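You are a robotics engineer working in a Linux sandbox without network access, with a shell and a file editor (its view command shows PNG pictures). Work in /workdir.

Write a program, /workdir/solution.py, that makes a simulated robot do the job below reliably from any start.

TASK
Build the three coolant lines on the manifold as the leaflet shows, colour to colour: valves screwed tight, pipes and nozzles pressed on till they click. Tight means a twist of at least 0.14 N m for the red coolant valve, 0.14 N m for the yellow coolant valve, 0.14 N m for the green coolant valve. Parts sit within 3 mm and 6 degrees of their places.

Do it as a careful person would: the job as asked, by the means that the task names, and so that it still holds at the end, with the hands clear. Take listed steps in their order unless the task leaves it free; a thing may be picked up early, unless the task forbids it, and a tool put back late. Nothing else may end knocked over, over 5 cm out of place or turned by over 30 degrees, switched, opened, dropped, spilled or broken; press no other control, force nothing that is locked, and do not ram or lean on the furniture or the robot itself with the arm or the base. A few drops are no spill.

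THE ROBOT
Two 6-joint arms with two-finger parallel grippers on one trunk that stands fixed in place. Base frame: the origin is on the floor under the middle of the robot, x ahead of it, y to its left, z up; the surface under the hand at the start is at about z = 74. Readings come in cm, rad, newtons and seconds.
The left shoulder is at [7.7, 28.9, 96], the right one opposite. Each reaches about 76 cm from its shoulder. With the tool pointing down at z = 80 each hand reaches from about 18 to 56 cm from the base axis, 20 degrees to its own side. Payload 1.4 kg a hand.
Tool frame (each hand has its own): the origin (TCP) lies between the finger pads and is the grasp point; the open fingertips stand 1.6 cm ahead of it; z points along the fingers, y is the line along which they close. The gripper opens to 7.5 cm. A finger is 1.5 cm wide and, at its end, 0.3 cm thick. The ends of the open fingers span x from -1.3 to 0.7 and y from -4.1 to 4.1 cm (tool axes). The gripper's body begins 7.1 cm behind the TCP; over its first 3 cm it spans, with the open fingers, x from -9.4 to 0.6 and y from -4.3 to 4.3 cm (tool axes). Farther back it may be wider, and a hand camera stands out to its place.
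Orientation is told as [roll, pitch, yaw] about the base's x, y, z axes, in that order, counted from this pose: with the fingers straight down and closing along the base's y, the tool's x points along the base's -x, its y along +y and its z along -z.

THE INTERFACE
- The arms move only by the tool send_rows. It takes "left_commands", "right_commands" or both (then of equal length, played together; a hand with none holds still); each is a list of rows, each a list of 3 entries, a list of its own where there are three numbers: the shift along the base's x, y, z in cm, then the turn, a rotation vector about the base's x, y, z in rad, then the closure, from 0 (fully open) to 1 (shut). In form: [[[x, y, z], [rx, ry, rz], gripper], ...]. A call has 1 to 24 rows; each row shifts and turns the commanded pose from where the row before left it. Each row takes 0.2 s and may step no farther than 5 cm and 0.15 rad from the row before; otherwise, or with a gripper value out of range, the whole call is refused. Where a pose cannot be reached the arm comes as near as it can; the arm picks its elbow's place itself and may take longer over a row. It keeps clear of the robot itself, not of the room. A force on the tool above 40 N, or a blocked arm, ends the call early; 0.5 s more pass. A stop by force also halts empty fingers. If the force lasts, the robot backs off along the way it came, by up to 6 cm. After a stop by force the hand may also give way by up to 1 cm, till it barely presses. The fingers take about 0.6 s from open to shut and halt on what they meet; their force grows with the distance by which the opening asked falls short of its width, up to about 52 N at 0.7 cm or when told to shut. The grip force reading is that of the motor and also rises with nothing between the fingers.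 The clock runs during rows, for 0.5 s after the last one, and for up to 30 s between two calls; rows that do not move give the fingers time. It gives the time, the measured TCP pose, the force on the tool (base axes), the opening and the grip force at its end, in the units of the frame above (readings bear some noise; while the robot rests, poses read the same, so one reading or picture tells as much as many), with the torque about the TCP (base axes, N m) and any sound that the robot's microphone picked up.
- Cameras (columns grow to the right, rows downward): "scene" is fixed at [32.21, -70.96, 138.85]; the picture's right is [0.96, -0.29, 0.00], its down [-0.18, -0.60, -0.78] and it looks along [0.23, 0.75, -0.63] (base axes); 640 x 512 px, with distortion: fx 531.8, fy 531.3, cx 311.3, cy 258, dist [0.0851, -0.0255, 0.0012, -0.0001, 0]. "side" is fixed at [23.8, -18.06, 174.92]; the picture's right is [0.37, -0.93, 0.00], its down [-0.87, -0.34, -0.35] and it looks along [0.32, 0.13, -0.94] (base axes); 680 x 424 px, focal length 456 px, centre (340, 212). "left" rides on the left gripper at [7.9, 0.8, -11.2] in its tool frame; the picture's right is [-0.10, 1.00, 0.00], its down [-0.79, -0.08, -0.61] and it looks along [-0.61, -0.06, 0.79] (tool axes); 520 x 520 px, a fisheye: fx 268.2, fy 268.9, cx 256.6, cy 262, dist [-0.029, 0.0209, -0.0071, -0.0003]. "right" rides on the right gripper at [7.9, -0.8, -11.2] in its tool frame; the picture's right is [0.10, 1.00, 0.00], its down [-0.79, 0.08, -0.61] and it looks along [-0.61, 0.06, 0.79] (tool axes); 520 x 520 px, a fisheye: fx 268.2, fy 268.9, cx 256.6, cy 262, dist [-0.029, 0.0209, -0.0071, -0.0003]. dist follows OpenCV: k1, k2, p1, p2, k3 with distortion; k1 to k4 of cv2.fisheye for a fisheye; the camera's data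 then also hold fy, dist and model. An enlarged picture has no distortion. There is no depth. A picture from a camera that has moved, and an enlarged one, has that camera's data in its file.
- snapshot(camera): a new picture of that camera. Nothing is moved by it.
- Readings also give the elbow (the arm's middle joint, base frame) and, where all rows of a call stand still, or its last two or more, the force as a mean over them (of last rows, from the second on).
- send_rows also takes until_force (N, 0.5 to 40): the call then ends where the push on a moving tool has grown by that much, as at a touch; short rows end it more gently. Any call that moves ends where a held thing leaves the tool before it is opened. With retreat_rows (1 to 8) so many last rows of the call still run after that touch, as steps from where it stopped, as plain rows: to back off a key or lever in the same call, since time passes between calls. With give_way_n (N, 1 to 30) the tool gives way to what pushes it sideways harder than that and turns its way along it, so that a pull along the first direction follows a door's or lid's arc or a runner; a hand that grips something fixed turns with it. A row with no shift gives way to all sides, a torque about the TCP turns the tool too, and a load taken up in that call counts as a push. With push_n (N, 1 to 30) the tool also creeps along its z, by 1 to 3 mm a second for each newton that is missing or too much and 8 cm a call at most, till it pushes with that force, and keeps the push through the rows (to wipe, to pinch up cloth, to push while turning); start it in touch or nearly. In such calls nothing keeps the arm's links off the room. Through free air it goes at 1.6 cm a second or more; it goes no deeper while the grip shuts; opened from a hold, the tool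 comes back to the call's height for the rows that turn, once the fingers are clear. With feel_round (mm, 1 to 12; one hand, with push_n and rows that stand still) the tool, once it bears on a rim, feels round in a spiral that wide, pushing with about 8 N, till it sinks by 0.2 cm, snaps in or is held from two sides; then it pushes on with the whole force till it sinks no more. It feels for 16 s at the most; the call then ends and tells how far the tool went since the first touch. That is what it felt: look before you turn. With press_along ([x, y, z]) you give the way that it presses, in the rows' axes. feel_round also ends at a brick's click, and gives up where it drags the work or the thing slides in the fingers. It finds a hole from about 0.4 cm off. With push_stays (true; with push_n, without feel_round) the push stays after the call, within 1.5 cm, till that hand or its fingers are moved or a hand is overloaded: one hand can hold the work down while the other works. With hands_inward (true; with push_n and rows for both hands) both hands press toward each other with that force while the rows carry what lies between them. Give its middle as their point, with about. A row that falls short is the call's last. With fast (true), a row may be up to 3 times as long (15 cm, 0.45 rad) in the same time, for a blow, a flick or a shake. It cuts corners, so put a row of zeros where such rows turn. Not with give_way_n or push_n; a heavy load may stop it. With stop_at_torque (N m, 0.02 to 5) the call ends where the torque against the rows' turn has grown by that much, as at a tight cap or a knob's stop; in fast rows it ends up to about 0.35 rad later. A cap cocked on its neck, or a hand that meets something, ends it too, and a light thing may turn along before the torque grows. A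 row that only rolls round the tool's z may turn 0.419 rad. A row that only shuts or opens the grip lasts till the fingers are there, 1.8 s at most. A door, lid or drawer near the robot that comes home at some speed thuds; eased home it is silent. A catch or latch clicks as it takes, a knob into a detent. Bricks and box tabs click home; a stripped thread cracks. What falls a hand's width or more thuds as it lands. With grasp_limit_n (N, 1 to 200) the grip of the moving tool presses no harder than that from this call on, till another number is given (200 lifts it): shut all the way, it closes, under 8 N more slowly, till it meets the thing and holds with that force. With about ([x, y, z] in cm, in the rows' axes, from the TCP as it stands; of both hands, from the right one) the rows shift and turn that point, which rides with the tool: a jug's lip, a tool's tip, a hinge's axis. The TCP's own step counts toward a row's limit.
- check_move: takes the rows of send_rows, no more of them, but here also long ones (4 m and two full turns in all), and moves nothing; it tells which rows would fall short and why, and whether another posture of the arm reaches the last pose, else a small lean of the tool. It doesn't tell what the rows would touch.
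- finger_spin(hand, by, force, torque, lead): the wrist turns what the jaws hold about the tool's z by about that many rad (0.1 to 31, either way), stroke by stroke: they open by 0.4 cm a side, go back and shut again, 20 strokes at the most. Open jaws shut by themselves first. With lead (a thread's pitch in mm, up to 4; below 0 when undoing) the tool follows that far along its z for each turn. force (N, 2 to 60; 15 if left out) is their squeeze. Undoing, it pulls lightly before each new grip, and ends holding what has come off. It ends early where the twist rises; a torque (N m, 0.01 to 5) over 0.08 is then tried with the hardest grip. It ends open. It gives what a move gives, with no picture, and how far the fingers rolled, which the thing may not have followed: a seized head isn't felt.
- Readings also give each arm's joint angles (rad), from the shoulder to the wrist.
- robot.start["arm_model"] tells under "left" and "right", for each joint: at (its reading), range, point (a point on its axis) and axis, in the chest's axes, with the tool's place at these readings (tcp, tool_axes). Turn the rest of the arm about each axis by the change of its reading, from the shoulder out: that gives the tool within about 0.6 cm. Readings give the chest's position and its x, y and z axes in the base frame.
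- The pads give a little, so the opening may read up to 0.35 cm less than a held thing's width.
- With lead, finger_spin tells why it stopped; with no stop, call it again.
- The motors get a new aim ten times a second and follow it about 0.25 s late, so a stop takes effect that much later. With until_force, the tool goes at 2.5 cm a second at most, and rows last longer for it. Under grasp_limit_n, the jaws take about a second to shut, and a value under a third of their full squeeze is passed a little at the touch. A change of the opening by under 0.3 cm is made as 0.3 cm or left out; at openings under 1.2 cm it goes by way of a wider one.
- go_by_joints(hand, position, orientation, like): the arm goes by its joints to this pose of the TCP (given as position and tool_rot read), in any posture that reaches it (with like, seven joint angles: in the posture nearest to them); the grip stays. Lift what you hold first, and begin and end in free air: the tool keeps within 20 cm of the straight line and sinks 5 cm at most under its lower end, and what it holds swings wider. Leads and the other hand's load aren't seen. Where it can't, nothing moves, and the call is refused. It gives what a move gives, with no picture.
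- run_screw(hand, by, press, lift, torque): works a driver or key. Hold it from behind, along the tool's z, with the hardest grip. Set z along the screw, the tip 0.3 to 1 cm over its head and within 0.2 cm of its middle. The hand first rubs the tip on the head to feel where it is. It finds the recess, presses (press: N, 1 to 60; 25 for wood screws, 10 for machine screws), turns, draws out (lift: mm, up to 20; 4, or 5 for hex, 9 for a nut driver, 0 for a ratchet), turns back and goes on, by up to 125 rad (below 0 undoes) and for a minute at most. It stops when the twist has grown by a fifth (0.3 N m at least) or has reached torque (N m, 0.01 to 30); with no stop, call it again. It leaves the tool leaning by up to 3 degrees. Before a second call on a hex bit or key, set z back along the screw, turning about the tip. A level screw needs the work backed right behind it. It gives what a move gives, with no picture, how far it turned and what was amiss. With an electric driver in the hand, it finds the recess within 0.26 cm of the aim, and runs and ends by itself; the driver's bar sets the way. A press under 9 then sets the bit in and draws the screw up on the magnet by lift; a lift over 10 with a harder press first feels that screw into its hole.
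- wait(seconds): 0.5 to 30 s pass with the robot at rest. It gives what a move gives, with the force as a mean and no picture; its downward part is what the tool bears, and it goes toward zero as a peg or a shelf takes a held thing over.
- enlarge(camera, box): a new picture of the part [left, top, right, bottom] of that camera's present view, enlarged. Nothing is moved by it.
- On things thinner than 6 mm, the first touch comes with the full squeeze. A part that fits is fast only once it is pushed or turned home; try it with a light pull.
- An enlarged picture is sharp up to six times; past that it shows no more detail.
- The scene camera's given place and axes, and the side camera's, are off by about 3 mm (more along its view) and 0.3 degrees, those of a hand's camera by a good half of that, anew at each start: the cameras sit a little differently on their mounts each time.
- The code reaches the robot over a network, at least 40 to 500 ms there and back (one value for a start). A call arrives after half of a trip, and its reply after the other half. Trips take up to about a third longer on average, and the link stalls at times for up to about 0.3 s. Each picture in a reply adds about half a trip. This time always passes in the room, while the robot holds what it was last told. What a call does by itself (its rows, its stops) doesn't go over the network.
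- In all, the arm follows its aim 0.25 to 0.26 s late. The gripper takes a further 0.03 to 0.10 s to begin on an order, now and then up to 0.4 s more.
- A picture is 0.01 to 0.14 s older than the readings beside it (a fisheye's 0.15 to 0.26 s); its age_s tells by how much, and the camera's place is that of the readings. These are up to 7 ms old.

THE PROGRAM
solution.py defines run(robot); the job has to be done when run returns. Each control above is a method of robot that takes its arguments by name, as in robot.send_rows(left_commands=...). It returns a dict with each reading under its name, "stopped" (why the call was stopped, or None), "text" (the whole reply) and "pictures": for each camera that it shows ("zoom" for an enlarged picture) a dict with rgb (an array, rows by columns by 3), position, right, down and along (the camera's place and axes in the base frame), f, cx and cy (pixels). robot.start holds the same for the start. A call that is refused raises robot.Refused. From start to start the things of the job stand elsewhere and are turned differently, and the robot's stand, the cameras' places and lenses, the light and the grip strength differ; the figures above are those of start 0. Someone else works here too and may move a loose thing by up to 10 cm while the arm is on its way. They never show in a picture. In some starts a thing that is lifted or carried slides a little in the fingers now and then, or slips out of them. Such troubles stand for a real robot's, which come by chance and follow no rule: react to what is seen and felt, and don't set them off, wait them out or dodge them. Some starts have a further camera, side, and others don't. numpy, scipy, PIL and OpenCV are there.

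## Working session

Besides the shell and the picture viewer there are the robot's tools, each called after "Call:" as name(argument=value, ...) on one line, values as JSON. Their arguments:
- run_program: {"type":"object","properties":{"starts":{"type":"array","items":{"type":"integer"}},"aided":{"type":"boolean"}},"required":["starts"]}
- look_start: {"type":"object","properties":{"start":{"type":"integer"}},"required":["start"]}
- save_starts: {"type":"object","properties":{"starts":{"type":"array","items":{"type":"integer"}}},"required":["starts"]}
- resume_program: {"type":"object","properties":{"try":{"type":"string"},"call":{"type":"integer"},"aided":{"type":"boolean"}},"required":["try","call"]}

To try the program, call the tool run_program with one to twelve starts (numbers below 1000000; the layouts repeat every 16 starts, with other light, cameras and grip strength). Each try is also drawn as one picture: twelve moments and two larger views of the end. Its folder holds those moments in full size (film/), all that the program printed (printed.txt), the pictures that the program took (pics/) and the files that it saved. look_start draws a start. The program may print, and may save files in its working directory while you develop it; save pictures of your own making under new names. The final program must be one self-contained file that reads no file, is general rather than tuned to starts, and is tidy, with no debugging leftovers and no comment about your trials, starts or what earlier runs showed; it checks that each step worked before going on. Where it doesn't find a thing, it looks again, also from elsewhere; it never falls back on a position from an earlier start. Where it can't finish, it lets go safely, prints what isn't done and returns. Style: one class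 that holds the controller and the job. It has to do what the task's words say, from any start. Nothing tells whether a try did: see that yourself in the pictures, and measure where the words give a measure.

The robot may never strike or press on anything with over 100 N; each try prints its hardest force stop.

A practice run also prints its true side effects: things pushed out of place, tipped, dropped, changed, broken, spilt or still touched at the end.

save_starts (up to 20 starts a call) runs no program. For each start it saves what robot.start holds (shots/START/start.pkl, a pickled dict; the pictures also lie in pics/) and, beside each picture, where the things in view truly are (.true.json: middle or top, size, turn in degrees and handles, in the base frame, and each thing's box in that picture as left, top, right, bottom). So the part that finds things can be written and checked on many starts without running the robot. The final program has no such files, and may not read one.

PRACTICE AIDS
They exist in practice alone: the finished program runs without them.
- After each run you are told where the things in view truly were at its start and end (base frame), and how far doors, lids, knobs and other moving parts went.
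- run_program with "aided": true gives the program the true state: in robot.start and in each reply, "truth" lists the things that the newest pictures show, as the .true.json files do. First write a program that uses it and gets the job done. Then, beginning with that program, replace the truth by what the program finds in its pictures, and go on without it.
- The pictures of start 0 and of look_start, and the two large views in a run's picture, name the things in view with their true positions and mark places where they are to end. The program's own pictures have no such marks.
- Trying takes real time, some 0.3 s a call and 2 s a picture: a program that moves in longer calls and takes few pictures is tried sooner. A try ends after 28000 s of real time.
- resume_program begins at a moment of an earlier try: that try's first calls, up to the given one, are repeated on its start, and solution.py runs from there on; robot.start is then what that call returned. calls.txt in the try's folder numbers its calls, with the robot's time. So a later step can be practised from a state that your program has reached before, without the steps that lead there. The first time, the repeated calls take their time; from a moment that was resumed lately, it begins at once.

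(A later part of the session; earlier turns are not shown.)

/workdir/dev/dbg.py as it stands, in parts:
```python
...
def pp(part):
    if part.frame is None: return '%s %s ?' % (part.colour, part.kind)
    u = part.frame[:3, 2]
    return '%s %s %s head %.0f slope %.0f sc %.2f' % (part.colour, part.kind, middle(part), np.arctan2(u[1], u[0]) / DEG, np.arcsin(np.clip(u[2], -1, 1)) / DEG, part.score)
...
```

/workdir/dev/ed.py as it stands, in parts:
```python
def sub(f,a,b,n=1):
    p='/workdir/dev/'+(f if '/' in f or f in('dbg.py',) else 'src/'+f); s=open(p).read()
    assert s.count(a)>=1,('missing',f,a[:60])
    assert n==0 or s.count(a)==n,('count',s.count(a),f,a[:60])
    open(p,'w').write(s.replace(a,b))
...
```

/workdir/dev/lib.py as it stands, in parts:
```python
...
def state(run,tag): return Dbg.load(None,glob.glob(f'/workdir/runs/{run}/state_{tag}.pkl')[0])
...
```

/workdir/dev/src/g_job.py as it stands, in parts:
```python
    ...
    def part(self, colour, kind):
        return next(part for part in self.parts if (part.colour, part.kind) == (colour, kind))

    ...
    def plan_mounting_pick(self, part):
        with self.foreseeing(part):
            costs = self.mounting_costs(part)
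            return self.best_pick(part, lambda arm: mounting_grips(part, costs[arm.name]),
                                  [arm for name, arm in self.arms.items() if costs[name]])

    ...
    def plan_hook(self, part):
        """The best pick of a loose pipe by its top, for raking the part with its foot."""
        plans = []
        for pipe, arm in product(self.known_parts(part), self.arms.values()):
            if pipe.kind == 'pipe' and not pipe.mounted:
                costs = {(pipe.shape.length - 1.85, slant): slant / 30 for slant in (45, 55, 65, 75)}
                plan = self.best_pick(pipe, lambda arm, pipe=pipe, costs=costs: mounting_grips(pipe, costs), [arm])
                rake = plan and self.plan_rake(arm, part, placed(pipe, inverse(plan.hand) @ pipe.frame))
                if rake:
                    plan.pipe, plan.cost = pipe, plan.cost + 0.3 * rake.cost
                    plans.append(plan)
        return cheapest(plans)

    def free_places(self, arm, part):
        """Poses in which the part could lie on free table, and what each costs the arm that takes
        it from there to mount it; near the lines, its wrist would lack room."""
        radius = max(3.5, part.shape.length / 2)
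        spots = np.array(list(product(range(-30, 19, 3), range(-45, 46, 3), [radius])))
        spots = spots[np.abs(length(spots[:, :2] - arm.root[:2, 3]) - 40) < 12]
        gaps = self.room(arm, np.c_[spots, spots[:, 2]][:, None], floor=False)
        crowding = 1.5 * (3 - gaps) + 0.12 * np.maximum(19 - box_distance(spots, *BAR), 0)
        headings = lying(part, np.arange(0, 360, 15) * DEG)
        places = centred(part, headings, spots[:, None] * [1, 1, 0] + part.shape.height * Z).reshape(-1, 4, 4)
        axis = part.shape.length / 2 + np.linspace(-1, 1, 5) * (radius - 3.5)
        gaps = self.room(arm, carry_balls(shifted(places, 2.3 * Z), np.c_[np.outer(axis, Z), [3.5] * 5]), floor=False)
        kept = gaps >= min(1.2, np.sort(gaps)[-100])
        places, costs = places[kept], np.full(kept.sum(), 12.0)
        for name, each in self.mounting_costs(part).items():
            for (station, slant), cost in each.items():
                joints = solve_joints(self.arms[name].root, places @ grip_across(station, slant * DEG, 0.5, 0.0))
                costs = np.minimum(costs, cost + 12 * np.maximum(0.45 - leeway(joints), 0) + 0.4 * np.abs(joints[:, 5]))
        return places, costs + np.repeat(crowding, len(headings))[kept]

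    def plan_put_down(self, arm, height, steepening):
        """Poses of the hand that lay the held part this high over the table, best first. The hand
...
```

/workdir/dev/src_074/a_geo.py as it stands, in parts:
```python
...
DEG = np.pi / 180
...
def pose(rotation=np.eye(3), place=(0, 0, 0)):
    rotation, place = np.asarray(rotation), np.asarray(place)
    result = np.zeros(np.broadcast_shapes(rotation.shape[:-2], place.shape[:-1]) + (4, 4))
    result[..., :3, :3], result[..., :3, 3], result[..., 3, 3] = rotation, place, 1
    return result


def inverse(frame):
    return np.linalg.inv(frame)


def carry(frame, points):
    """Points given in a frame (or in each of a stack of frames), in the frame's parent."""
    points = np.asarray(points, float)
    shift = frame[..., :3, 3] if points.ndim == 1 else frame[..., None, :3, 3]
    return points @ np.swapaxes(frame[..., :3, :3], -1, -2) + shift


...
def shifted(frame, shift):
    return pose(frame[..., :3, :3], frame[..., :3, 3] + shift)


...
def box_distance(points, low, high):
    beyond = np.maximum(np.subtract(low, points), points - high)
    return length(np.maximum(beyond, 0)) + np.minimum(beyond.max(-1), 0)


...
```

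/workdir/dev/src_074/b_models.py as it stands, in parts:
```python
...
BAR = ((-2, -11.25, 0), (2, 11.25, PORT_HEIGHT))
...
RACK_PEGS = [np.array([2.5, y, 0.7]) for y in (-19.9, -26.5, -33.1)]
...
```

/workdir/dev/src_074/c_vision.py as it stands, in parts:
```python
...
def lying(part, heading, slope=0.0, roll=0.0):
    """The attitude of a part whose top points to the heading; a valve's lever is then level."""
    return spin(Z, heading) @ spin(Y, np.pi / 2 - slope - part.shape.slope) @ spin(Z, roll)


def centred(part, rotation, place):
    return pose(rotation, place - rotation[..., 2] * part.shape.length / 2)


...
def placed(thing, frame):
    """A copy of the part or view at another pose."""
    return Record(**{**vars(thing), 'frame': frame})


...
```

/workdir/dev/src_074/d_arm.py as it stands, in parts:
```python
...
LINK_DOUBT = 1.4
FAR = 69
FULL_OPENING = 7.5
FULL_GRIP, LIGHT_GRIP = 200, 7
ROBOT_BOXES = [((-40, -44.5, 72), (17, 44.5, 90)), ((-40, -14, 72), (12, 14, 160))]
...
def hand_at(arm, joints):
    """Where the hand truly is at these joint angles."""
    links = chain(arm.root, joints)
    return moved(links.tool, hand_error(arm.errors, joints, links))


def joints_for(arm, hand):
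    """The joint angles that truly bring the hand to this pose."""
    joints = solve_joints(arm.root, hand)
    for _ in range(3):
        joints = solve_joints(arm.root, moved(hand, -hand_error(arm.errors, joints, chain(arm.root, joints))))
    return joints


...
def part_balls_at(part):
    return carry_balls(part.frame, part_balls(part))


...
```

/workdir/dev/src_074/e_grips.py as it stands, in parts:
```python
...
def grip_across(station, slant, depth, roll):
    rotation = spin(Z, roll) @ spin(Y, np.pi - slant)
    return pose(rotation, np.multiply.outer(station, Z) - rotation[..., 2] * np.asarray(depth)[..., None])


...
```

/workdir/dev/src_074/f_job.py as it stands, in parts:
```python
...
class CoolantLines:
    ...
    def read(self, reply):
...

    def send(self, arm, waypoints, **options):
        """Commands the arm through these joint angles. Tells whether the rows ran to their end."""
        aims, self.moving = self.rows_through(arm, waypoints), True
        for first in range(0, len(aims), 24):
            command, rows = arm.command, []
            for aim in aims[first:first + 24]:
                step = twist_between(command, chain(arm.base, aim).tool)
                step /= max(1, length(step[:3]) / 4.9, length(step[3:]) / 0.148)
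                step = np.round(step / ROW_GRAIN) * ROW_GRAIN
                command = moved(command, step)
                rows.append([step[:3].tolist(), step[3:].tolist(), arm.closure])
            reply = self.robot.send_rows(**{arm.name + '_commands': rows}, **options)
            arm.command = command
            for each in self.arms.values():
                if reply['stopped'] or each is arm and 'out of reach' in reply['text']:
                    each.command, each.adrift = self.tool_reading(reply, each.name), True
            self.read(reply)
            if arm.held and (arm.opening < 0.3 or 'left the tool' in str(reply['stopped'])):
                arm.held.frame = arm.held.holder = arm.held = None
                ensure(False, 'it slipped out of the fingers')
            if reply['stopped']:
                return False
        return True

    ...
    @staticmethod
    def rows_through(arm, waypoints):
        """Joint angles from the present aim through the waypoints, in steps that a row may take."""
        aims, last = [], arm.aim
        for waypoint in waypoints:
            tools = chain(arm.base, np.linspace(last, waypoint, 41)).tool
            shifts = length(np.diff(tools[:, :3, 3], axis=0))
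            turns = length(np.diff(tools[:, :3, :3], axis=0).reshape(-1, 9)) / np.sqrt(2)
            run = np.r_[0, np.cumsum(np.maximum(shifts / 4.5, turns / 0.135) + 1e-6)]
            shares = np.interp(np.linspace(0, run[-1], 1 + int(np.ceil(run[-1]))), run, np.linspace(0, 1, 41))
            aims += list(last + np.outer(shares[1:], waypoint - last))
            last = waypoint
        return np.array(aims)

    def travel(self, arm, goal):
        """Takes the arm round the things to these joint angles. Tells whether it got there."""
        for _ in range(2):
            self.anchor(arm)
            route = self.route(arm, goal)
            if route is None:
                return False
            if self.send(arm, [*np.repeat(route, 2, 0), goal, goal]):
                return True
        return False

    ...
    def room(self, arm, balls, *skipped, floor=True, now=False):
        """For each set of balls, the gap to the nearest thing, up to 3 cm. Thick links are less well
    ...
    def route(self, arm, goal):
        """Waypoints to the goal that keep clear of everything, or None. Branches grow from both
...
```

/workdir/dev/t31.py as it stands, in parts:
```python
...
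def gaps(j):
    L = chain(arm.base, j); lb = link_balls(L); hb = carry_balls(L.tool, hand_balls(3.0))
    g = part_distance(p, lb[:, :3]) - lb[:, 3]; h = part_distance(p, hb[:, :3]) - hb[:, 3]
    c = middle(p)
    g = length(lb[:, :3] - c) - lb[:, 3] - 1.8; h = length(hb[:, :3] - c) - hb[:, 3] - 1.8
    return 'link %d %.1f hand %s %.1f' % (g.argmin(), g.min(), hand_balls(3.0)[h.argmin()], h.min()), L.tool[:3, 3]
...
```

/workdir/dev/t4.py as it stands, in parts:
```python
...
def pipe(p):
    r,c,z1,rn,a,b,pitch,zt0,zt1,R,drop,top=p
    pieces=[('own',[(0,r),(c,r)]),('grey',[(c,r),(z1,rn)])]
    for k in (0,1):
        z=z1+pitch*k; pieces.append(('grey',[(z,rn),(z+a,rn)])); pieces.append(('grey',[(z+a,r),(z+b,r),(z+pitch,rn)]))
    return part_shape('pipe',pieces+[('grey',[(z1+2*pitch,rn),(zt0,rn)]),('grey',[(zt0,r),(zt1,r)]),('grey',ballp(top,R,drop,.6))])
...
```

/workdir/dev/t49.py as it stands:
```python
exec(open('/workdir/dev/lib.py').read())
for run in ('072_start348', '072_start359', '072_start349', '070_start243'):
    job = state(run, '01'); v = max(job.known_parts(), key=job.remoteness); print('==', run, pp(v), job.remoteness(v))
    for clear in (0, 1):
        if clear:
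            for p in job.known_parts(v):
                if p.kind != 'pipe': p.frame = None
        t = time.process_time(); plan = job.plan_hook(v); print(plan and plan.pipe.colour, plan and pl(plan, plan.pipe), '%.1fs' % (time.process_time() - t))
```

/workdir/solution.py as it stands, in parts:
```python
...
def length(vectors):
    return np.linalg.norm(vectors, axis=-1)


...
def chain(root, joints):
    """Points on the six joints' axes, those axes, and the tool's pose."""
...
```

View /workdir/dev/a.png

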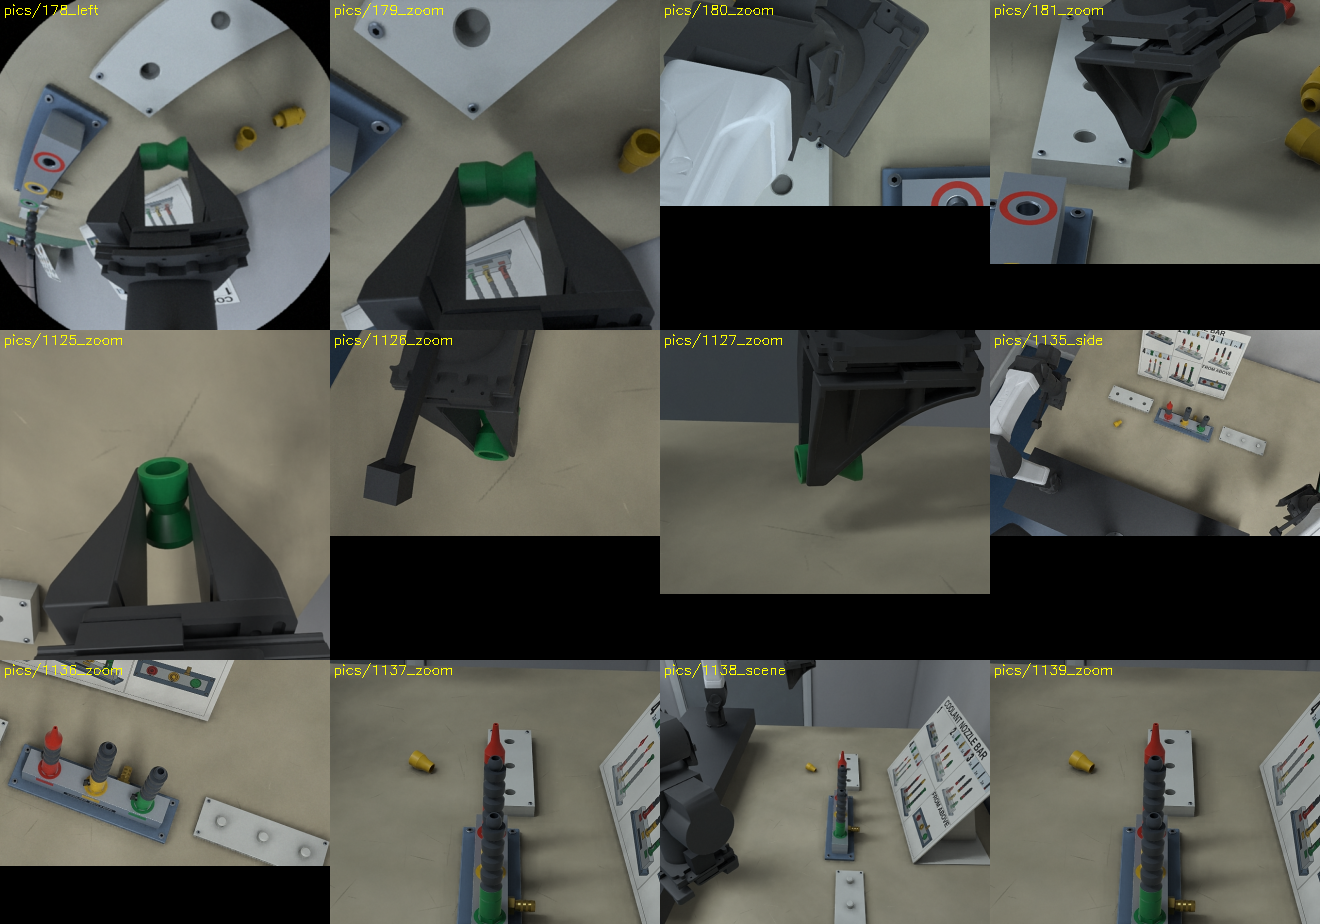

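```bash
cd /workdir/dev; python3 - <<'E'
from ed import *
sub('f_job.py','''    def send(self, arm, waypoints, **options):
        """Commands the arm through these joint angles. Tells whether the rows ran to their end."""
        aims, self.moving = self.rows_through(arm, waypoints), True
''','''    def send(self, arm, waypoints, pace=1.0, **options):
        """Commands the arm through these joint angles. Tells whether the rows ran to their end."""
        aims, self.moving = self.rows_through(arm, waypoints, pace), True
''')
sub('f_job.py','''    def rows_through(arm, waypoints):
        """Joint angles from the present aim through the waypoints, in steps that a row may take."""
''','''    def rows_through(arm, waypoints, pace):
        """Joint angles from the present aim through the waypoints, at this share of the full speed."""
''')
sub('f_job.py','''np.maximum(shifts / 4.5, turns / 0.135) + 1e-6)]''','''np.maximum(shifts / 4.5, turns / 0.135) / pace + 1e-6)]''')
sub('f_job.py','''        """Takes the arm round the things to these joint angles. Tells whether it got there."""
''','''        """Takes the arm round the things to these joint angles. Tells whether it got there. A part is
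        carried slowly, so that it would not roll far if it fell."""
''')
sub('f_job.py','''goal, goal]):
''','''goal, goal], CARRYING_PACE if arm.held else 1.0):
''')
sub('d_arm.py','''FAR = 69
''','''FAR = 69
CARRYING_PACE = 0.25
''')
sub('g_job.py','''        it from there to mount it; near the lines, its wrist would lack room."""
''','''        it from there to mount it. Near the lines, its wrist would lack room; near the table's ends,
        the part might roll off."""
''')
sub('g_job.py','''        crowding = 1.5 * (3 - gaps) + 0.12 * np.maximum(19 - box_distance(spots, *BAR), 0)
''','''        drawbacks = (1.5 * (3 - gaps) + 0.12 * np.maximum(19 - box_distance(spots, *BAR), 0)
                     + 0.05 * np.maximum(np.abs(spots[:, 1]) - 27, 0))
''')
sub('g_job.py','np.repeat(crowding,','np.repeat(drawbacks,')
E
cat > t50.py <<'E'
exec(open('/workdir/dev/lib.py').read())
ENDS={'073_start348':{('red','valve'):(25.7,-10.2,11),('red','pipe'):(29.3,10.5,43),('red','nozzle'):(53.1,37.2,-24),('yellow','valve'):(63.6,17.2,65),('green','valve'):(31.6,-1.1,-145),('green','nozzle'):(28.7,-49.1,157)},
'073_start359':{('red','valve'):(28.7,-13.5,-6),('red','pipe'):(29.4,4,180),('yellow','valve'):(67,24.6,-26),('yellow','nozzle'):(46.9,37.7,152),('green','valve'):(40.8,-4.9,-151),('green','nozzle'):(34.9,37,-177)}}
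for run,ends in ENDS.items():
    job=state(run,'01')
    for key,(x,y,h) in ends.items():
        p=job.part(*key); p.frame=centred(p,lying(p,(h-90)*DEG),carry(inverse(job.bench),[x,y,74+p.shape.height]))
    arm=job.arms['left']; pipe=job.part('yellow','pipe')
    for slant in (75,45):
        pipe.frame=pose(place=RACK_PEGS[0])
        arm.held=pipe; pipe.holder='left'; arm.grip=inverse(grip_across(pipe.shape.length-1.85,slant*DEG,0.5,0.0)); arm.opening=2.2
        arm.joints=np.array([-16,50,105,-46,26,43])*DEG; arm.joints=joints_for(arm,shifted(hand_at(arm,arm.joints),6*Z)); arm.hand=hand_at(arm,arm.joints); pipe.frame=arm.hand@arm.grip
        job.arms['right'].joints=job.arms['right'].rest
        t=time.process_time(); pl_,c=job.free_places(arm,pipe); print(run,slant,len(pl_),c.min())
        hands=job.plan_put_down(arm,0.1,0); print(len(hands),'%.1fs'%(time.process_time()-t))
        for hand in hands[:160:20]:
            q=placed(pipe,hand@arm.grip); plan=job.plan_mounting_pick(q)
            print('  ',pp(q),'gap %.1f'%job.room(arm,part_balls_at(q),floor=False),plan and (plan.arm.name,round(plan.cost,1)), job.route(arm,joints_for(arm,shifted(hand,4*Z))) is not None)
            if plan and plan.cost<2: break
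    arm.held=None; pipe.holder=None; pipe.frame=q.frame
    v=job.part('yellow','valve'); arm.held=v; arm.grip=inverse(grip_across(3,130*DEG,0.5,0.0)); v.holder='left'; v.frame=arm.hand@arm.grip
    hands=job.plan_put_down(arm,0.1,0); print('valve',len(hands))
    for hand in hands[:160:20]:
        q=placed(v,hand@arm.grip); plan=job.plan_mounting_pick(q); print('  ',pp(q),'gap %.1f'%job.room(arm,part_balls_at(q),floor=False),plan and (plan.arm.name,round(plan.cost,1)))
        if plan and plan.cost<2: break
E
timeout 200 python3 t50.py; nproc; ls -ld --time-style=+%H:%M ../runs/074_*/film.png ../runs/074_*/pics/000_left.png | awk '{print $6,$7}' | sort | head -30
```

```text
073_start348 75 106 4.99521144340805
182 0.7s
   yellow pipe [-6.  21.   1.3] head -105 slope 0 sc 0.81 gap 2.4 ('left', np.float64(3.7)) True
   yellow pipe [-18.   45.    1.3] head 75 slope 0 sc 0.81 gap 3.0 ('left', np.float64(0.9)) True
073_start348 45 106 4.99521144340805
0 0.6s
valve 254
   yellow valve [-9.  24.   1.3] head 60 slope 0 sc 0.89 gap 3.0 ('left', np.float64(1.2))
073_start359 75 100 7.310658961644904
140 0.6s
   yellow pipe [-6.  30.   1.3] head -75 slope 0 sc 0.82 gap 2.8 ('left', np.float64(0.9)) True
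073_start359 45 100 7.310658961644904
0 0.7s
valve 204
   yellow valve [-27.    3.    1.3] head -135 slope 0 sc 0.91 gap 3.0 None
   yellow valve [-12.   18.    1.3] head 30 slope 0 sc 0.91 gap 3.0 ('left', np.float64(1.5))
2
00:00 ../runs/074_start364/film.png
00:00 ../runs/074_start364/pics/000_left.png
00:00 ../runs/074_start365/film.png
00:00 ../runs/074_start365/pics/000_left.png
00:00 ../runs/074_start366/film.png
00:00 ../runs/074_start366/pics/000_left.png
00:00 ../runs/074_start367/film.png
00:00 ../runs/074_start367/pics/000_left.png
00:00 ../runs/074_start368/film.png
00:00 ../runs/074_start368/pics/000_left.png
00:00 ../runs/074_start369/film.png
00:00 ../runs/074_start369/pics/000_left.png
00:00 ../runs/074_start370/film.png
00:00 ../runs/074_start370/pics/000_left.png
00:00 ../runs/074_start371/film.png
00:00 ../runs/074_start371/pics/000_left.png
00:00 ../runs/074_start372/film.png
00:00 ../runs/074_start372/pics/000_left.png
00:00 ../runs/074_start373/film.png
00:00 ../runs/074_start373/pics/000_left.png
00:00 ../runs/074_start374/film.png
00:00 ../runs/074_start374/pics/000_left.png
00:00 ../runs/074_start375/film.png
00:00 ../runs/074_start375/pics/000_left.png
```

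```bash
cd /workdir/dev; python3 - <<'E'
from ed import *
sub('g_job.py','kept = gaps >= min(1.2, np.sort(gaps)[-100])','kept = gaps >= min(np.clip(np.sort(gaps)[-400], -0.5, 1.2), gaps.max())')
E
timeout 250 python3 t50.py; cat > t51.py <<'E'
exec(open('/workdir/dev/lib.py').read())
job=state('073_start348','01'); arm=job.arms['left']
goal=arm.aim+np.array([0.8,0.3,-0.3,-0.5,0.4,1.0])
for pace in (1,0.25):
    aims=job.rows_through(arm,[goal,goal,goal],pace); t=chain(arm.base,aims).tool
    print(pace,len(aims),length(np.diff(t[:,:3,3],axis=0)).max())
E
python3 t51.py; grep -n 'self.send(\|rows_through' src/*.py dbg.py; ./mk.sh; awk 'length>120' ../solution.py; sed -n '/def free_places/,/def plan_put_down/p' ../solution.py
```

```text
073_start348 75 478 4.99521144340805
348 0.7s
   yellow pipe [-6.  21.   1.3] head -105 slope 0 sc 0.81 gap 2.4 ('left', np.float64(3.7)) True
   yellow pipe [-15.   45.    1.3] head 45 slope 0 sc 0.81 gap 3.0 ('left', np.float64(0.9)) True
073_start348 45 478 4.99521144340805
0 0.7s
valve 326
   yellow valve [-9.  24.   1.3] head 60 slope 0 sc 0.89 gap 3.0 ('left', np.float64(1.5))
073_start359 75 400 6.921164272574543
266 0.8s
   yellow pipe [-27.    3.    1.3] head 0 slope 0 sc 0.82 gap -0.7 ('right', np.float64(1.0)) True
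073_start359 45 400 6.921164272574543
0 0.8s
valve 416
   yellow valve [-6.  30.   1.3] head -90 slope 0 sc 0.91 gap 3.0 ('left', np.float64(1.6))
1 10 4.363343119242896
0.25 34 1.0920307987736633
src/f_job.py:52:        aims, self.moving = self.rows_through(arm, waypoints, pace), True
src/f_job.py:85:    def rows_through(arm, waypoints, pace):
src/f_job.py:106:            if self.send(arm, [*np.repeat(route, 2, 0), goal, goal], CARRYING_PACE if arm.held else 1.0):
src/f_job.py:124:        return self.send(arm, np.clip(aims, LOWEST - [0, 0, 0.1, 0, 0, 0], HIGHEST), **options)
src/f_job.py:143:        self.send(arm, [arm.aim], grasp_limit_n=force)
src/f_job.py:512:                self.send(arm, [arm.aim + np.sign(arm.base[1, 3]) * 0.75 * np.eye(6)[0]])
src/g_job.py:449:        self.send(arm, arm.aim + np.outer([0.3, 0.55, 0.8, 1, 1, 1, 0.5, 0, 0], lead))
src/g_job.py:580:            self.send(arm, [arm.aim] * 3)
src/g_job.py:584:        self.send(arm, [arm.motors])
    def free_places(self, arm, part):
        """Poses in which the part could lie on free table, and what each costs the arm that takes
        it from there to mount it. Near the lines, its wrist would lack room; near the table's ends,
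        the part might roll off."""
        radius = max(3.5, part.shape.length / 2)
        spots = np.array(list(product(range(-30, 19, 3), range(-45, 46, 3), [radius])))
        spots = spots[np.abs(length(spots[:, :2] - arm.root[:2, 3]) - 40) < 12]
        gaps = self.room(arm, np.c_[spots, spots[:, 2]][:, None], floor=False)
        drawbacks = (1.5 * (3 - gaps) + 0.12 * np.maximum(19 - box_distance(spots, *BAR), 0)
                     + 0.05 * np.maximum(np.abs(spots[:, 1]) - 27, 0))
        headings = lying(part, np.arange(0, 360, 15) * DEG)
        places = centred(part, headings, spots[:, None] * [1, 1, 0] + part.shape.height * Z).reshape(-1, 4, 4)
        axis = part.shape.length / 2 + np.linspace(-1, 1, 5) * (radius - 3.5)
        gaps = self.room(arm, carry_balls(shifted(places, 2.3 * Z), np.c_[np.outer(axis, Z), [3.5] * 5]), floor=False)
        kept = gaps >= min(np.clip(np.sort(gaps)[-400], -0.5, 1.2), gaps.max())
        places, costs = places[kept], np.full(kept.sum(), 12.0)
        for name, each in self.mounting_costs(part).items():
            for (station, slant), cost in each.items():
                joints = solve_joints(self.arms[name].root, places @ grip_across(station, slant * DEG, 0.5, 0.0))
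                costs = np.minimum(costs, cost + 12 * np.maximum(0.45 - leeway(joints), 0) + 0.4 * np.abs(joints[:, 5]))
        return places, costs + np.repeat(drawbacks, len(headings))[kept]

    def plan_put_down(self, arm, height, steepening):
```

```bash
cd /workdir/dev; python3 - <<'E'
from ed import *
sub('g_job.py','np.linspace(-1, 1, 5) * (radius - 3.5)','np.linspace(-1.5, 1.5, 5) * (radius - 3.5)')
sub('g_job.py','np.sort(gaps)[-400], -0.5, 1.2)','np.sort(gaps)[-400], 0, 1.2)')
E
sed -i 's/for slant in (75,45):/for slant in (55,65,75):/' t50.py; timeout 250 python3 t50.py
```

```text
073_start348 55 160 4.99521144340805
85 0.9s
   yellow pipe [-6.  21.   1.3] head -105 slope 0 sc 0.81 gap 2.4 ('left', np.float64(3.7)) True
   yellow pipe [-18.   45.    1.3] head 60 slope 0 sc 0.81 gap 3.0 ('left', np.float64(0.9)) True
073_start348 65 160 4.99521144340805
147 0.9s
   yellow pipe [-6.  21.   1.3] head -105 slope 0 sc 0.81 gap 2.4 ('left', np.float64(3.7)) True
   yellow pipe [-6.  21.   1.3] head -120 slope 0 sc 0.81 gap 1.0 ('left', np.float64(2.7)) True
   yellow pipe [-9.  45.   1.3] head 120 slope 0 sc 0.81 gap 2.9 ('left', np.float64(0.9)) True
073_start348 75 160 4.99521144340805
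242 0.9s
   yellow pipe [-6.  21.   1.3] head -105 slope 0 sc 0.81 gap 2.4 ('left', np.float64(3.7)) True
   yellow pipe [-15.   42.    1.3] head 75 slope 0 sc 0.81 gap 3.0 ('left', np.float64(0.9)) True
valve 316
   yellow valve [-9.  24.   1.3] head 60 slope 0 sc 0.89 gap 3.0 ('left', np.float64(1.5))
073_start359 55 60 7.310658961644904
25 0.8s
   yellow pipe [-9.  18.   1.3] head -120 slope 0 sc 0.82 gap 3.0 ('left', np.float64(0.9)) True
073_start359 65 60 7.310658961644904
47 0.8s
   yellow pipe [-6.  30.   1.3] head -75 slope 0 sc 0.82 gap 2.8 ('left', np.float64(0.9)) True
073_start359 75 60 7.310658961644904
89 0.8s
   yellow pipe [-6.  30.   1.3] head -75 slope 0 sc 0.82 gap 2.8 ('left', np.float64(0.9)) True
valve 292
   yellow valve [-27.    3.    1.3] head -135 slope 0 sc 0.91 gap 3.0 None
   yellow valve [-12.   21.    1.3] head 45 slope 0 sc 0.91 gap 2.5 ('left', np.float64(1.5))
```

```bash
cd /workdir/dev; python3 - <<'E'
from ed import *
sub('g_job.py','''        kept = gaps >= min(np.clip(np.sort(gaps)[-400], 0, 1.2), gaps.max())
''','''        ample, scant = np.sort(gaps)[[-400, -60]]
        kept = gaps >= min(np.clip(ample, 0, 1.2), scant)
''')
sub('g_job.py','for slant in (45, 55, 65, 75)}','for slant in (55, 65, 75)}')
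E
timeout 250 python3 t50.py | head -12; timeout 200 python3 t49.py 2>&1 | grep -v 'rake plan' | cut -c1-150; ./mk.sh; awk 'length>120' ../solution.py; rm -rf src_075; cp -r src src_075; cp ../solution.py solution_075.py; md5sum ../solution.py; tail -3 ../solution.py
```

```text
073_start348 55 160 4.99521144340805
85 0.8s
   yellow pipe [-6.  21.   1.3] head -105 slope 0 sc 0.81 gap 2.4 ('left', np.float64(3.7)) True
   yellow pipe [-18.   45.    1.3] head 60 slope 0 sc 0.81 gap 3.0 ('left', np.float64(0.9)) True
073_start348 65 160 4.99521144340805
147 0.8s
   yellow pipe [-6.  21.   1.3] head -105 slope 0 sc 0.81 gap 2.4 ('left', np.float64(3.7)) True
   yellow pipe [-6.  21.   1.3] head -120 slope 0 sc 0.81 gap 1.0 ('left', np.float64(2.7)) True
   yellow pipe [-9.  45.   1.3] head 120 slope 0 sc 0.81 gap 2.9 ('left', np.float64(0.9)) True
073_start348 75 160 4.99521144340805
242 0.8s
   yellow pipe [-6.  21.   1.3] head -105 slope 0 sc 0.81 gap 2.4 ('left', np.float64(3.7)) True
== 072_start348 yellow valve [26.11 20.95  1.66] head -10 slope 0 sc 0.89 75.90820879471482
yellow left cost -3.7 open 4.1 w 2.3 foot [10.48  0.    3.01] slant 75 lean 75 q [-52.  78.  39.  -9.  -5.  -5.] 0.6s
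yellow left cost -3.6 open 4.1 w 2.3 foot [10.48  0.    3.01] slant 75 lean 75 q [-52.  78.  39.  -9.  -5.  -5.] 0.6s
== 072_start359 yellow valve [28.89 31.12  1.43] head -103 slope 1 sc 0.91 76.51999594990633
yellow left cost -3.8 open 4.1 w 2.3 foot [10.48  0.    3.01] slant 75 lean 75 q [-52.  72.  48. -20.   2.   2.] 0.6s
yellow left cost -3.8 open 4.1 w 2.3 foot [10.48  0.    3.01] slant 75 lean 75 q [-52.  72.  48. -20.   2.   2.] 0.5s
== 072_start349 yellow valve [27.87 29.3   1.34] head 86 slope 0 sc 0.85 75.32008852196043
yellow left cost -3.8 open 4.1 w 2.3 foot [10.48  0.    3.01] slant 75 lean 75 q [-52.  77.  41. -13.  -3.  -3.] 0.7s
yellow left cost -3.8 open 4.1 w 2.3 foot [10.48  0.    3.01] slant 75 lean 75 q [-52.  77.  41. -13.  -3.  -3.] 0.7s
== 070_start243 green valve [28.38 28.04  1.35] head -131 slope 1 sc 0.91 70.93046121747385
green right cost -3.4 open 4.1 w 2.3 foot [7.25 0.   5.28] slant 55 lean 55 q [-90.  13. 134.  30. -54. -85.] 1.9s
yellow right cost -3.9 open 4.1 w 2.3 foot [8.89 0.   6.42] slant 55 lean 55 q [-31.   5. 138.  33.  55.  82.] 1.3s
f8a91bc0174f5d302445262be4436fa3  ../solution.py

def run(robot):
    CoolantLines(robot).build()
```

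Call:
run_program(starts=[380,381,382,383,384,385,386,387,388,389,390,391])

```text
start 380: the program ran to its end; ended at 2380 s after 1632 calls; force stops 0; side effects: none; picture: runs/075_start380/film.png
truly, at the start (base frame, cm): red coolant valve middle [47.3, 15.4, 75.5], turned -23.0 degrees; short jointed pipe middle [38.2, -35.5, 75.2], turned 160.0 degrees; red needle nozzle middle [58.9, 36.0, 74.9], turned -19.0 degrees; yellow coolant valve middle [76.2, 13.9, 75.2], turned 80.0 degrees; long jointed pipe middle [52.5, -27.4, 81.1], turned -90.0 degrees; yellow wide nozzle middle [40.0, 29.0, 75.1], turned 119.0 degrees; green coolant valve middle [62.4, 2.2, 75.2], turned 132.0 degrees; medium jointed pipe middle [52.5, -34.0, 80.1], turned -90.0 degrees; green shower nozzle middle [59.1, -15.4, 75.4], turned 14.0 degrees
truly, at the end (base frame, cm): red coolant valve middle [49.6, 0.0, 79.9], turned -89.0 degrees; short jointed pipe middle [50.0, 0.0, 85.8], turned -160.0 degrees; red needle nozzle middle [50.0, 0.0, 91.3], turned -171.0 degrees; yellow coolant valve middle [50.3, -7.3, 79.9], turned 125.0 degrees; long jointed pipe middle [50.0, -7.5, 87.8], turned -114.0 degrees; yellow wide nozzle middle [50.0, -7.5, 94.6], turned 132.0 degrees; green coolant valve middle [50.2, -14.7, 79.9], turned 140.0 degrees; medium jointed pipe middle [50.0, -15.0, 86.8], turned -135.0 degrees; green shower nozzle middle [50.0, -15.0, 92.8], turned -125.0 degrees
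The yellow pipe: it slipped out of the fingers.

start 381: the program ran to its end; ended at 1843 s after 1413 calls; force stops 0; side effects: none; picture: runs/075_start381/film.png
truly, at the start (base frame, cm): red coolant valve middle [54.0, 32.6, 75.2], turned -147.0 degrees; short jointed pipe middle [42.9, -44.1, 75.2], turned -52.0 degrees; red needle nozzle middle [58.1, 3.2, 74.9], turned 61.0 degrees; yellow coolant valve middle [77.4, 21.8, 75.2], turned 176.0 degrees; long jointed pipe middle [52.5, -27.4, 81.1], turned -90.0 degrees; yellow wide nozzle middle [32.9, 7.5, 75.1], turned 2.0 degrees; green coolant valve middle [47.7, 22.8, 75.5], turned 169.0 degrees; medium jointed pipe middle [52.5, -34.0, 80.1], turned -90.0 degrees; green shower nozzle middle [61.7, -15.8, 75.4], turned 98.0 degrees
truly, at the end (base frame, cm): red coolant valve middle [50.2, 0.3, 79.9], turned 140.0 degrees; short jointed pipe middle [50.0, 0.0, 85.8], turned -137.0 degrees; red needle nozzle middle [50.0, 0.0, 91.3], turned 176.0 degrees; yellow coolant valve middle [49.8, -7.2, 79.9], turned -150.0 degrees; long jointed pipe middle [50.0, -7.5, 87.8], turned -47.0 degrees; yellow wide nozzle middle [50.0, -7.5, 94.6], turned -139.0 degrees; green coolant valve middle [49.6, -14.9, 79.9], turned -109.0 degrees; medium jointed pipe middle [50.0, -15.0, 86.8], turned -110.0 degrees; green shower nozzle middle [50.0, -15.0, 92.7], turned 177.0 degrees

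start 382: the program ran to its end; ended at 2011 s after 1391 calls; force stops 0; side effects: none; picture: runs/075_start382/film.png
truly, at the start (base frame, cm): red coolant valve middle [63.9, 44.7, 75.2], turned -128.0 degrees; short jointed pipe middle [32.6, -34.1, 75.2], turned 134.0 degrees; red needle nozzle middle [42.6, 23.5, 74.9], turned -122.0 degrees; yellow coolant valve middle [69.0, 32.5, 75.2], turned -21.0 degrees; long jointed pipe middle [52.5, -17.4, 81.1], turned -90.0 degrees; yellow wide nozzle middle [68.0, 24.9, 75.1], turned -38.0 degrees; green coolant valve middle [50.6, 40.5, 75.4], turned 90.0 degrees; medium jointed pipe middle [52.5, -24.0, 80.1], turned -90.0 degrees; green shower nozzle middle [57.4, 18.8, 75.4], turned -126.0 degrees
truly, at the end (base frame, cm): red coolant valve middle [50.2, 10.3, 79.9], turned 151.0 degrees; short jointed pipe middle [50.0, 10.0, 85.8], turned -144.0 degrees; red needle nozzle middle [50.0, 10.0, 91.3], turned 141.0 degrees; yellow coolant valve middle [50.1, 2.8, 79.9], turned 160.0 degrees; long jointed pipe middle [50.0, 2.5, 87.8], turned -128.0 degrees; yellow wide nozzle middle [50.0, 2.5, 94.5], turned 136.0 degrees; green coolant valve middle [49.8, -4.7, 79.9], turned -152.0 degrees; medium jointed pipe middle [50.0, -5.0, 86.8], turned -139.0 degrees; green shower nozzle middle [50.0, -5.0, 92.8], turned 80.0 degrees
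The green nozzle: it slipped out of the fingers.

start 383: the program ran to its end; ended at 2413 s after 1681 calls; force stops 0; side effects: none; picture: runs/075_start383/film.png
truly, at the start (base frame, cm): red coolant valve middle [58.4, -8.5, 75.2], turned -152.0 degrees; short jointed pipe middle [59.2, -28.1, 75.2], turned -94.0 degrees; red needle nozzle middle [57.2, 13.2, 74.9], turned -103.0 degrees; yellow coolant valve middle [46.8, 16.9, 75.2], turned -19.0 degrees; long jointed pipe middle [52.5, -27.4, 81.1], turned -90.0 degrees; yellow wide nozzle middle [45.6, 30.9, 75.1], turned 92.0 degrees; green coolant valve middle [58.3, 24.4, 75.2], turned 165.0 degrees; medium jointed pipe middle [52.5, -34.0, 80.1], turned -90.0 degrees; green shower nozzle middle [56.8, -19.0, 75.3], turned 32.0 degrees
truly, at the end (base frame, cm): red coolant valve middle [50.2, -0.3, 79.9], turned 40.0 degrees; short jointed pipe middle [50.0, 0.0, 85.8], turned 57.0 degrees; red needle nozzle middle [50.0, 0.0, 91.3], turned -135.0 degrees; yellow coolant valve middle [50.1, -7.2, 79.9], turned 159.0 degrees; long jointed pipe middle [50.0, -7.5, 87.8], turned -133.0 degrees; yellow wide nozzle middle [50.0, -7.5, 94.6], turned 153.0 degrees; green coolant valve middle [49.9, -14.7, 79.9], turned -165.0 degrees; medium jointed pipe middle [50.0, -15.0, 86.8], turned 103.0 degrees; green shower nozzle middle [50.0, -15.0, 92.8], turned -95.0 degrees
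The red pipe: it can not be gripped as it lies.
The red valve: it slipped out of the fingers.
The red pipe: it is no longer where it was seen.
The red pipe: it can not be gripped as it lies.
The red pipe: it can not be gripped as it lies.
The green pipe: it is no longer where it was seen.
The green nozzle: it can not be mounted with this grip.
The green nozzle: it slipped out of the fingers.

start 384: the program ran to its end; ended at 2107 s after 1523 calls; force stops 0; side effects: none; picture: runs/075_start384/film.png
truly, at the start (base frame, cm): red coolant valve middle [71.9, 25.8, 75.2], turned 127.0 degrees; short jointed pipe middle [39.1, -28.8, 75.2], turned -160.0 degrees; red needle nozzle middle [57.2, 4.9, 74.9], turned 101.0 degrees; yellow coolant valve middle [55.7, 37.3, 75.2], turned 11.0 degrees; long jointed pipe middle [52.5, -27.4, 81.1], turned -90.0 degrees; yellow wide nozzle middle [37.1, 2.6, 75.1], turned 126.0 degrees; green coolant valve middle [49.8, 6.7, 75.2], turned -82.0 degrees; medium jointed pipe middle [52.5, -34.0, 80.1], turned -90.0 degrees; green shower nozzle middle [35.9, 9.2, 75.4], turned -53.0 degrees
truly, at the end (base frame, cm): red coolant valve middle [50.2, 0.3, 79.9], turned 139.0 degrees; short jointed pipe middle [50.0, 0.0, 85.8], turned 136.0 degrees; red needle nozzle middle [50.0, 0.0, 91.4], turned 92.0 degrees; yellow coolant valve middle [49.8, -7.2, 79.9], turned -151.0 degrees; long jointed pipe middle [50.0, -7.5, 87.8], turned -120.0 degrees; yellow wide nozzle middle [50.0, -7.5, 94.6], turned -147.0 degrees; green coolant valve middle [50.1, -14.7, 79.9], turned 169.0 degrees; medium jointed pipe middle [50.0, -15.0, 86.8], turned -135.0 degrees; green shower nozzle middle [50.0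, -15.0, 92.9], turned -126.0 degrees
The red valve: it slipped out of the fingers.
The red valve: it slipped out of the fingers.
The yellow valve: it slipped out of the fingers.
The green nozzle: it slipped out of the fingers.
The green nozzle: it slipped out of the fingers.

start 385: the program ran to its end; ended at 1772 s after 1346 calls; force stops 0; side effects: none; picture: runs/075_start385/film.png
truly, at the start (base frame, cm): red coolant valve middle [68.0, 19.4, 75.2], turned -136.0 degrees; short jointed pipe middle [31.3, -21.7, 75.2], turned 72.0 degrees; red needle nozzle middle [48.1, 26.3, 74.9], turned 126.0 degrees; yellow coolant valve middle [60.4, -13.8, 75.2], turned 179.0 degrees; long jointed pipe middle [52.5, -27.4, 81.1], turned -90.0 degrees; yellow wide nozzle middle [55.9, 30.4, 75.1], turned 10.0 degrees; green coolant valve middle [36.7, 9.3, 75.2], turned -12.0 degrees; medium jointed pipe middle [52.5, -34.0, 80.1], turned -90.0 degrees; green shower nozzle middle [58.4, -0.1, 75.4], turned -80.0 degrees
truly, at the end (base frame, cm): red coolant valve middle [50.2, 0.3, 79.9], turned 140.0 degrees; short jointed pipe middle [50.0, 0.0, 85.8], turned 129.0 degrees; red needle nozzle middle [50.0, 0.0, 91.3], turned 136.0 degrees; yellow coolant valve middle [49.8, -7.2, 79.9], turned -151.0 degrees; long jointed pipe middle [50.0, -7.5, 87.8], turned -104.0 degrees; yellow wide nozzle middle [50.0, -7.5, 94.6], turned 94.0 degrees; green coolant valve middle [50.2, -14.7, 79.9], turned 139.0 degrees; medium jointed pipe middle [50.0, -15.0, 86.8], turned -121.0 degrees; green shower nozzle middle [50.0, -15.0, 92.8], turned -172.0 degrees
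The red pipe: it is no longer where it was seen.

start 386: the program ran to its end; ended at 2041 s after 1486 calls; force stops 0; side effects: none; picture: runs/075_start386/film.png
truly, at the start (base frame, cm): red coolant valve middle [46.0, 13.0, 75.2], turned 141.0 degrees; short jointed pipe middle [58.6, -22.0, 75.2], turned -162.0 degrees; red needle nozzle middle [57.5, -15.4, 74.9], turned -58.0 degrees; yellow coolant valve middle [52.7, 6.3, 75.6], turned 133.0 degrees; long jointed pipe middle [52.5, -27.4, 81.1], turned -90.0 degrees; yellow wide nozzle middle [39.7, 20.0, 75.1], turned -32.0 degrees; green coolant valve middle [40.3, -2.2, 75.2], turned 10.0 degrees; medium jointed pipe middle [52.5, -34.0, 80.1], turned -90.0 degrees; green shower nozzle middle [61.2, 22.4, 75.4], turned 179.0 degrees
truly, at the end (base frame, cm): red coolant valve middle [50.2, 0.3, 79.9], turned 140.0 degrees; short jointed pipe middle [50.0, 0.0, 85.8], turned -70.0 degrees; red needle nozzle middle [50.0, 0.0, 91.3], turned -106.0 degrees; yellow coolant valve middle [50.1, -7.2, 79.9], turned 167.0 degrees; long jointed pipe middle [50.0, -7.5, 87.8], turned -85.0 degrees; yellow wide nozzle middle [50.0, -7.5, 94.6], turned 152.0 degrees; green coolant valve middle [49.9, -14.7, 79.9], turned -162.0 degrees; medium jointed pipe middle [50.0, -15.0, 86.8], turned -127.0 degrees; green shower nozzle middle [50.0, -15.0, 92.7], turned 151.0 degrees
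The red pipe: it slipped out of the fingers.
The yellow valve: it does not stand in its port.

start 387: the program ran to its end; ended at 2049 s after 1422 calls; force stops 0; side effects: none; picture: runs/075_start387/film.png
truly, at the start (base frame, cm): red coolant valve middle [44.3, -27.6, 75.2], turned -139.0 degrees; short jointed pipe middle [2.7, -53.1, 75.2], turned -112.0 degrees; red needle nozzle middle [48.1, 2.9, 74.9], turned 111.0 degrees; yellow coolant valve middle [58.3, -23.6, 75.2], turned -40.0 degrees; long jointed pipe middle [21.3, -53.0, 81.1], turned -135.0 degrees; yellow wide nozzle middle [42.4, -8.3, 75.1], turned 145.0 degrees; green coolant valve middle [73.6, -37.7, 75.2], turned -85.0 degrees; medium jointed pipe middle [16.6, -57.6, 80.1], turned -135.0 degrees; green shower nozzle middle [35.3, -49.9, 75.4], turned -88.0 degrees; leaflet middle [52.1, -55.4, 87.3], turned -134.0 degrees
truly, at the end (base frame, cm): red coolant valve middle [39.2, -31.6, 79.9], turned 117.0 degrees; short jointed pipe middle [38.9, -31.8, 85.8], turned 130.0 degrees; red needle nozzle middle [38.9, -31.9, 91.4], turned 122.0 degrees; yellow coolant valve middle [33.9, -36.9, 79.9], turned 126.0 degrees; long jointed pipe middle [33.6, -37.1, 87.8], turned -86.0 degrees; yellow wide nozzle middle [33.6, -37.1, 94.6], turned 119.0 degrees; green coolant valve middle [28.6, -42.3, 79.9], turned 104.0 degrees; medium jointed pipe middle [28.3, -42.4, 86.8], turned 149.0 degrees; green shower nozzle middle [28.3, -42.5, 92.8], turned 136.0 degrees

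start 388: the program ran to its end; ended at 3346 s after 2482 calls; force stops 0; side effects: none; picture: runs/075_start388/film.png
truly, at the start (base frame, cm): red coolant valve middle [71.9, 13.1, 75.2], turned 18.0 degrees; short jointed pipe middle [45.0, -58.7, 75.2], turned 107.0 degrees; red needle nozzle middle [64.0, -6.8, 74.9], turned 94.0 degrees; yellow coolant valve middle [43.7, -25.2, 75.2], turned 163.0 degrees; long jointed pipe middle [52.5, -32.4, 81.1], turned -90.0 degrees; yellow wide nozzle middle [55.6, -11.0, 75.1], turned 177.0 degrees; green coolant valve middle [54.9, 32.1, 75.2], turned 31.0 degrees; medium jointed pipe middle [52.5, -39.0, 80.1], turned -90.0 degrees; green shower nozzle middle [43.8, -11.7, 75.4], turned 62.0 degrees
truly, at the end (base frame, cm): red coolant valve middle [50.2, -4.7, 79.9], turned 139.0 degrees; short jointed pipe middle [50.0, -5.0, 85.8], turned -131.0 degrees; red needle nozzle middle [50.0, -5.0, 91.3], turned -115.0 degrees; yellow coolant valve middle [49.6, -12.4, 79.9], turned -99.0 degrees; long jointed pipe middle [50.0, -12.5, 87.8], turned -75.0 degrees; yellow wide nozzle middle [50.0, -12.5, 94.6], turned -175.0 degrees; green coolant valve middle [50.3, -19.8, 79.9], turned 127.0 degrees; medium jointed pipe middle [13.7, -34.1, 75.2], turned 3.0 degrees; green shower nozzle middle [25.1, -7.0, 75.3], turned -159.0 degrees
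The yellow valve: it has been moved.
The red valve: it slipped out of the fingers.
The green pipe: it slipped out of the fingers.
The green pipe: it was not found.
The green pipe: it was not found.
The green pipe: it was not found.
The green pipe: it was not found.
The green pipe: it was not found.
The green pipe: it was not found.
The green pipe: it was not found.
The green pipe: it was not found.
Not done: the green pipe is not mounted.
Not done: the green nozzle is not mounted.

start 389: the program ran to its end; ended at 1837 s after 1368 calls; force stops 1, the hardest at 40 N; side effects: none; picture: runs/075_start389/film.png
truly, at the start (base frame, cm): red coolant valve middle [52.7, 12.7, 77.5], turned 162.0 degrees; short jointed pipe middle [61.7, -31.5, 75.2], turned -148.0 degrees; red needle nozzle middle [63.7, -8.0, 74.9], turned 69.0 degrees; yellow coolant valve middle [39.8, 11.2, 75.2], turned 149.0 degrees; long jointed pipe middle [52.5, -27.4, 81.1], turned -90.0 degrees; yellow wide nozzle middle [56.3, -8.8, 75.1], turned -19.0 degrees; green coolant valve middle [46.6, 21.8, 75.2], turned 54.0 degrees; medium jointed pipe middle [52.5, -34.0, 80.1], turned -90.0 degrees; green shower nozzle middle [61.3, 19.5, 75.4], turned -162.0 degrees
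truly, at the end (base frame, cm): red coolant valve middle [50.4, 0.1, 79.9], turned 109.0 degrees; short jointed pipe middle [50.0, 0.0, 85.8], turned -160.0 degrees; red needle nozzle middle [50.0, 0.0, 91.3], turned -142.0 degrees; yellow coolant valve middle [50.1, -7.2, 79.9], turned 158.0 degrees; long jointed pipe middle [50.0, -7.5, 87.8], turned -127.0 degrees; yellow wide nozzle middle [50.0, -7.5, 94.5], turned -2.0 degrees; green coolant valve middle [50.3, -14.8, 79.9], turned 129.0 degrees; medium jointed pipe middle [50.0, -15.0, 86.8], turned -131.0 degrees; green shower nozzle middle [50.0, -15.0, 92.7], turned 152.0 degrees
The red nozzle: it slipped out of the fingers.

start 390: the program ran to its end; ended at 1995 s after 1260 calls; force stops 0; side effects: none; picture: runs/075_start390/film.png
truly, at the start (base frame, cm): red coolant valve middle [64.4, 19.3, 75.2], turned -129.0 degrees; short jointed pipe middle [58.9, -30.3, 75.2], turned -55.0 degrees; red needle nozzle middle [57.2, -24.6, 74.9], turned -6.0 degrees; yellow coolant valve middle [43.7, -10.7, 75.5], turned 169.0 degrees; long jointed pipe middle [52.5, -37.4, 81.1], turned -90.0 degrees; yellow wide nozzle middle [57.5, -19.1, 75.1], turned -132.0 degrees; green coolant valve middle [36.2, 15.5, 75.2], turned 121.0 degrees; medium jointed pipe middle [52.5, -44.0, 80.1], turned -90.0 degrees; green shower nozzle middle [46.6, -0.3, 75.4], turned -131.0 degrees
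truly, at the end (base frame, cm): red coolant valve middle [50.2, -9.7, 79.9], turned 139.0 degrees; short jointed pipe middle [50.0, -10.0, 85.8], turned 170.0 degrees; red needle nozzle middle [50.0, -10.0, 91.4], turned -172.0 degrees; yellow coolant valve middle [49.6, -17.5, 79.9], turned -100.0 degrees; long jointed pipe middle [50.0, -17.5, 87.8], turned -134.0 degrees; yellow wide nozzle middle [50.0, -17.5, 94.5], turned 174.0 degrees; green coolant valve middle [50.3, -24.8, 79.9], turned 130.0 degrees; medium jointed pipe middle [50.0, -25.0, 86.8], turned -135.0 degrees; green shower nozzle middle [50.0, -25.0, 92.7], turned 156.0 degrees
The red nozzle: it can not be gripped as it lies.

start 391: the program ran to its end; ended at 2720 s after 1653 calls; force stops 0; side effects: none; picture: runs/075_start391/film.png
truly, at the start (base frame, cm): red coolant valve middle [55.0, 7.3, 75.5], turned 74.0 degrees; short jointed pipe middle [47.2, -31.1, 75.6], turned 106.0 degrees; red needle nozzle middle [34.9, 18.5, 74.9], turned -122.0 degrees; yellow coolant valve middle [79.3, 23.5, 75.2], turned -13.0 degrees; long jointed pipe middle [52.5, -27.4, 81.1], turned -90.0 degrees; yellow wide nozzle middle [68.0, 26.2, 75.1], turned -76.0 degrees; green coolant valve middle [68.6, 17.7, 75.2], turned -120.0 degrees; medium jointed pipe middle [52.5, -34.0, 80.1], turned -90.0 degrees; green shower nozzle middle [58.5, 24.9, 75.4], turned -128.0 degrees
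truly, at the end (base frame, cm): red coolant valve middle [49.8, 0.3, 79.9], turned -150.0 degrees; short jointed pipe middle [50.0, 0.0, 85.8], turned -149.0 degrees; red needle nozzle middle [50.0, 0.0, 91.3], turned -34.0 degrees; yellow coolant valve middle [50.1, -7.2, 79.9], turned 158.0 degrees; long jointed pipe middle [50.0, -7.5, 87.8], turned -29.0 degrees; yellow wide nozzle middle [50.0, -7.5, 94.5], turned -74.0 degrees; green coolant valve middle [49.9, -14.7, 79.9], turned -162.0 degrees; medium jointed pipe middle [50.0, -15.0, 86.8], turned -29.0 degrees; green shower nozzle middle [50.0, -15.0, 92.7], turned -176.0 degrees
The yellow pipe: it slipped out of the fingers.
The red nozzle: it slipped out of the fingers.
```

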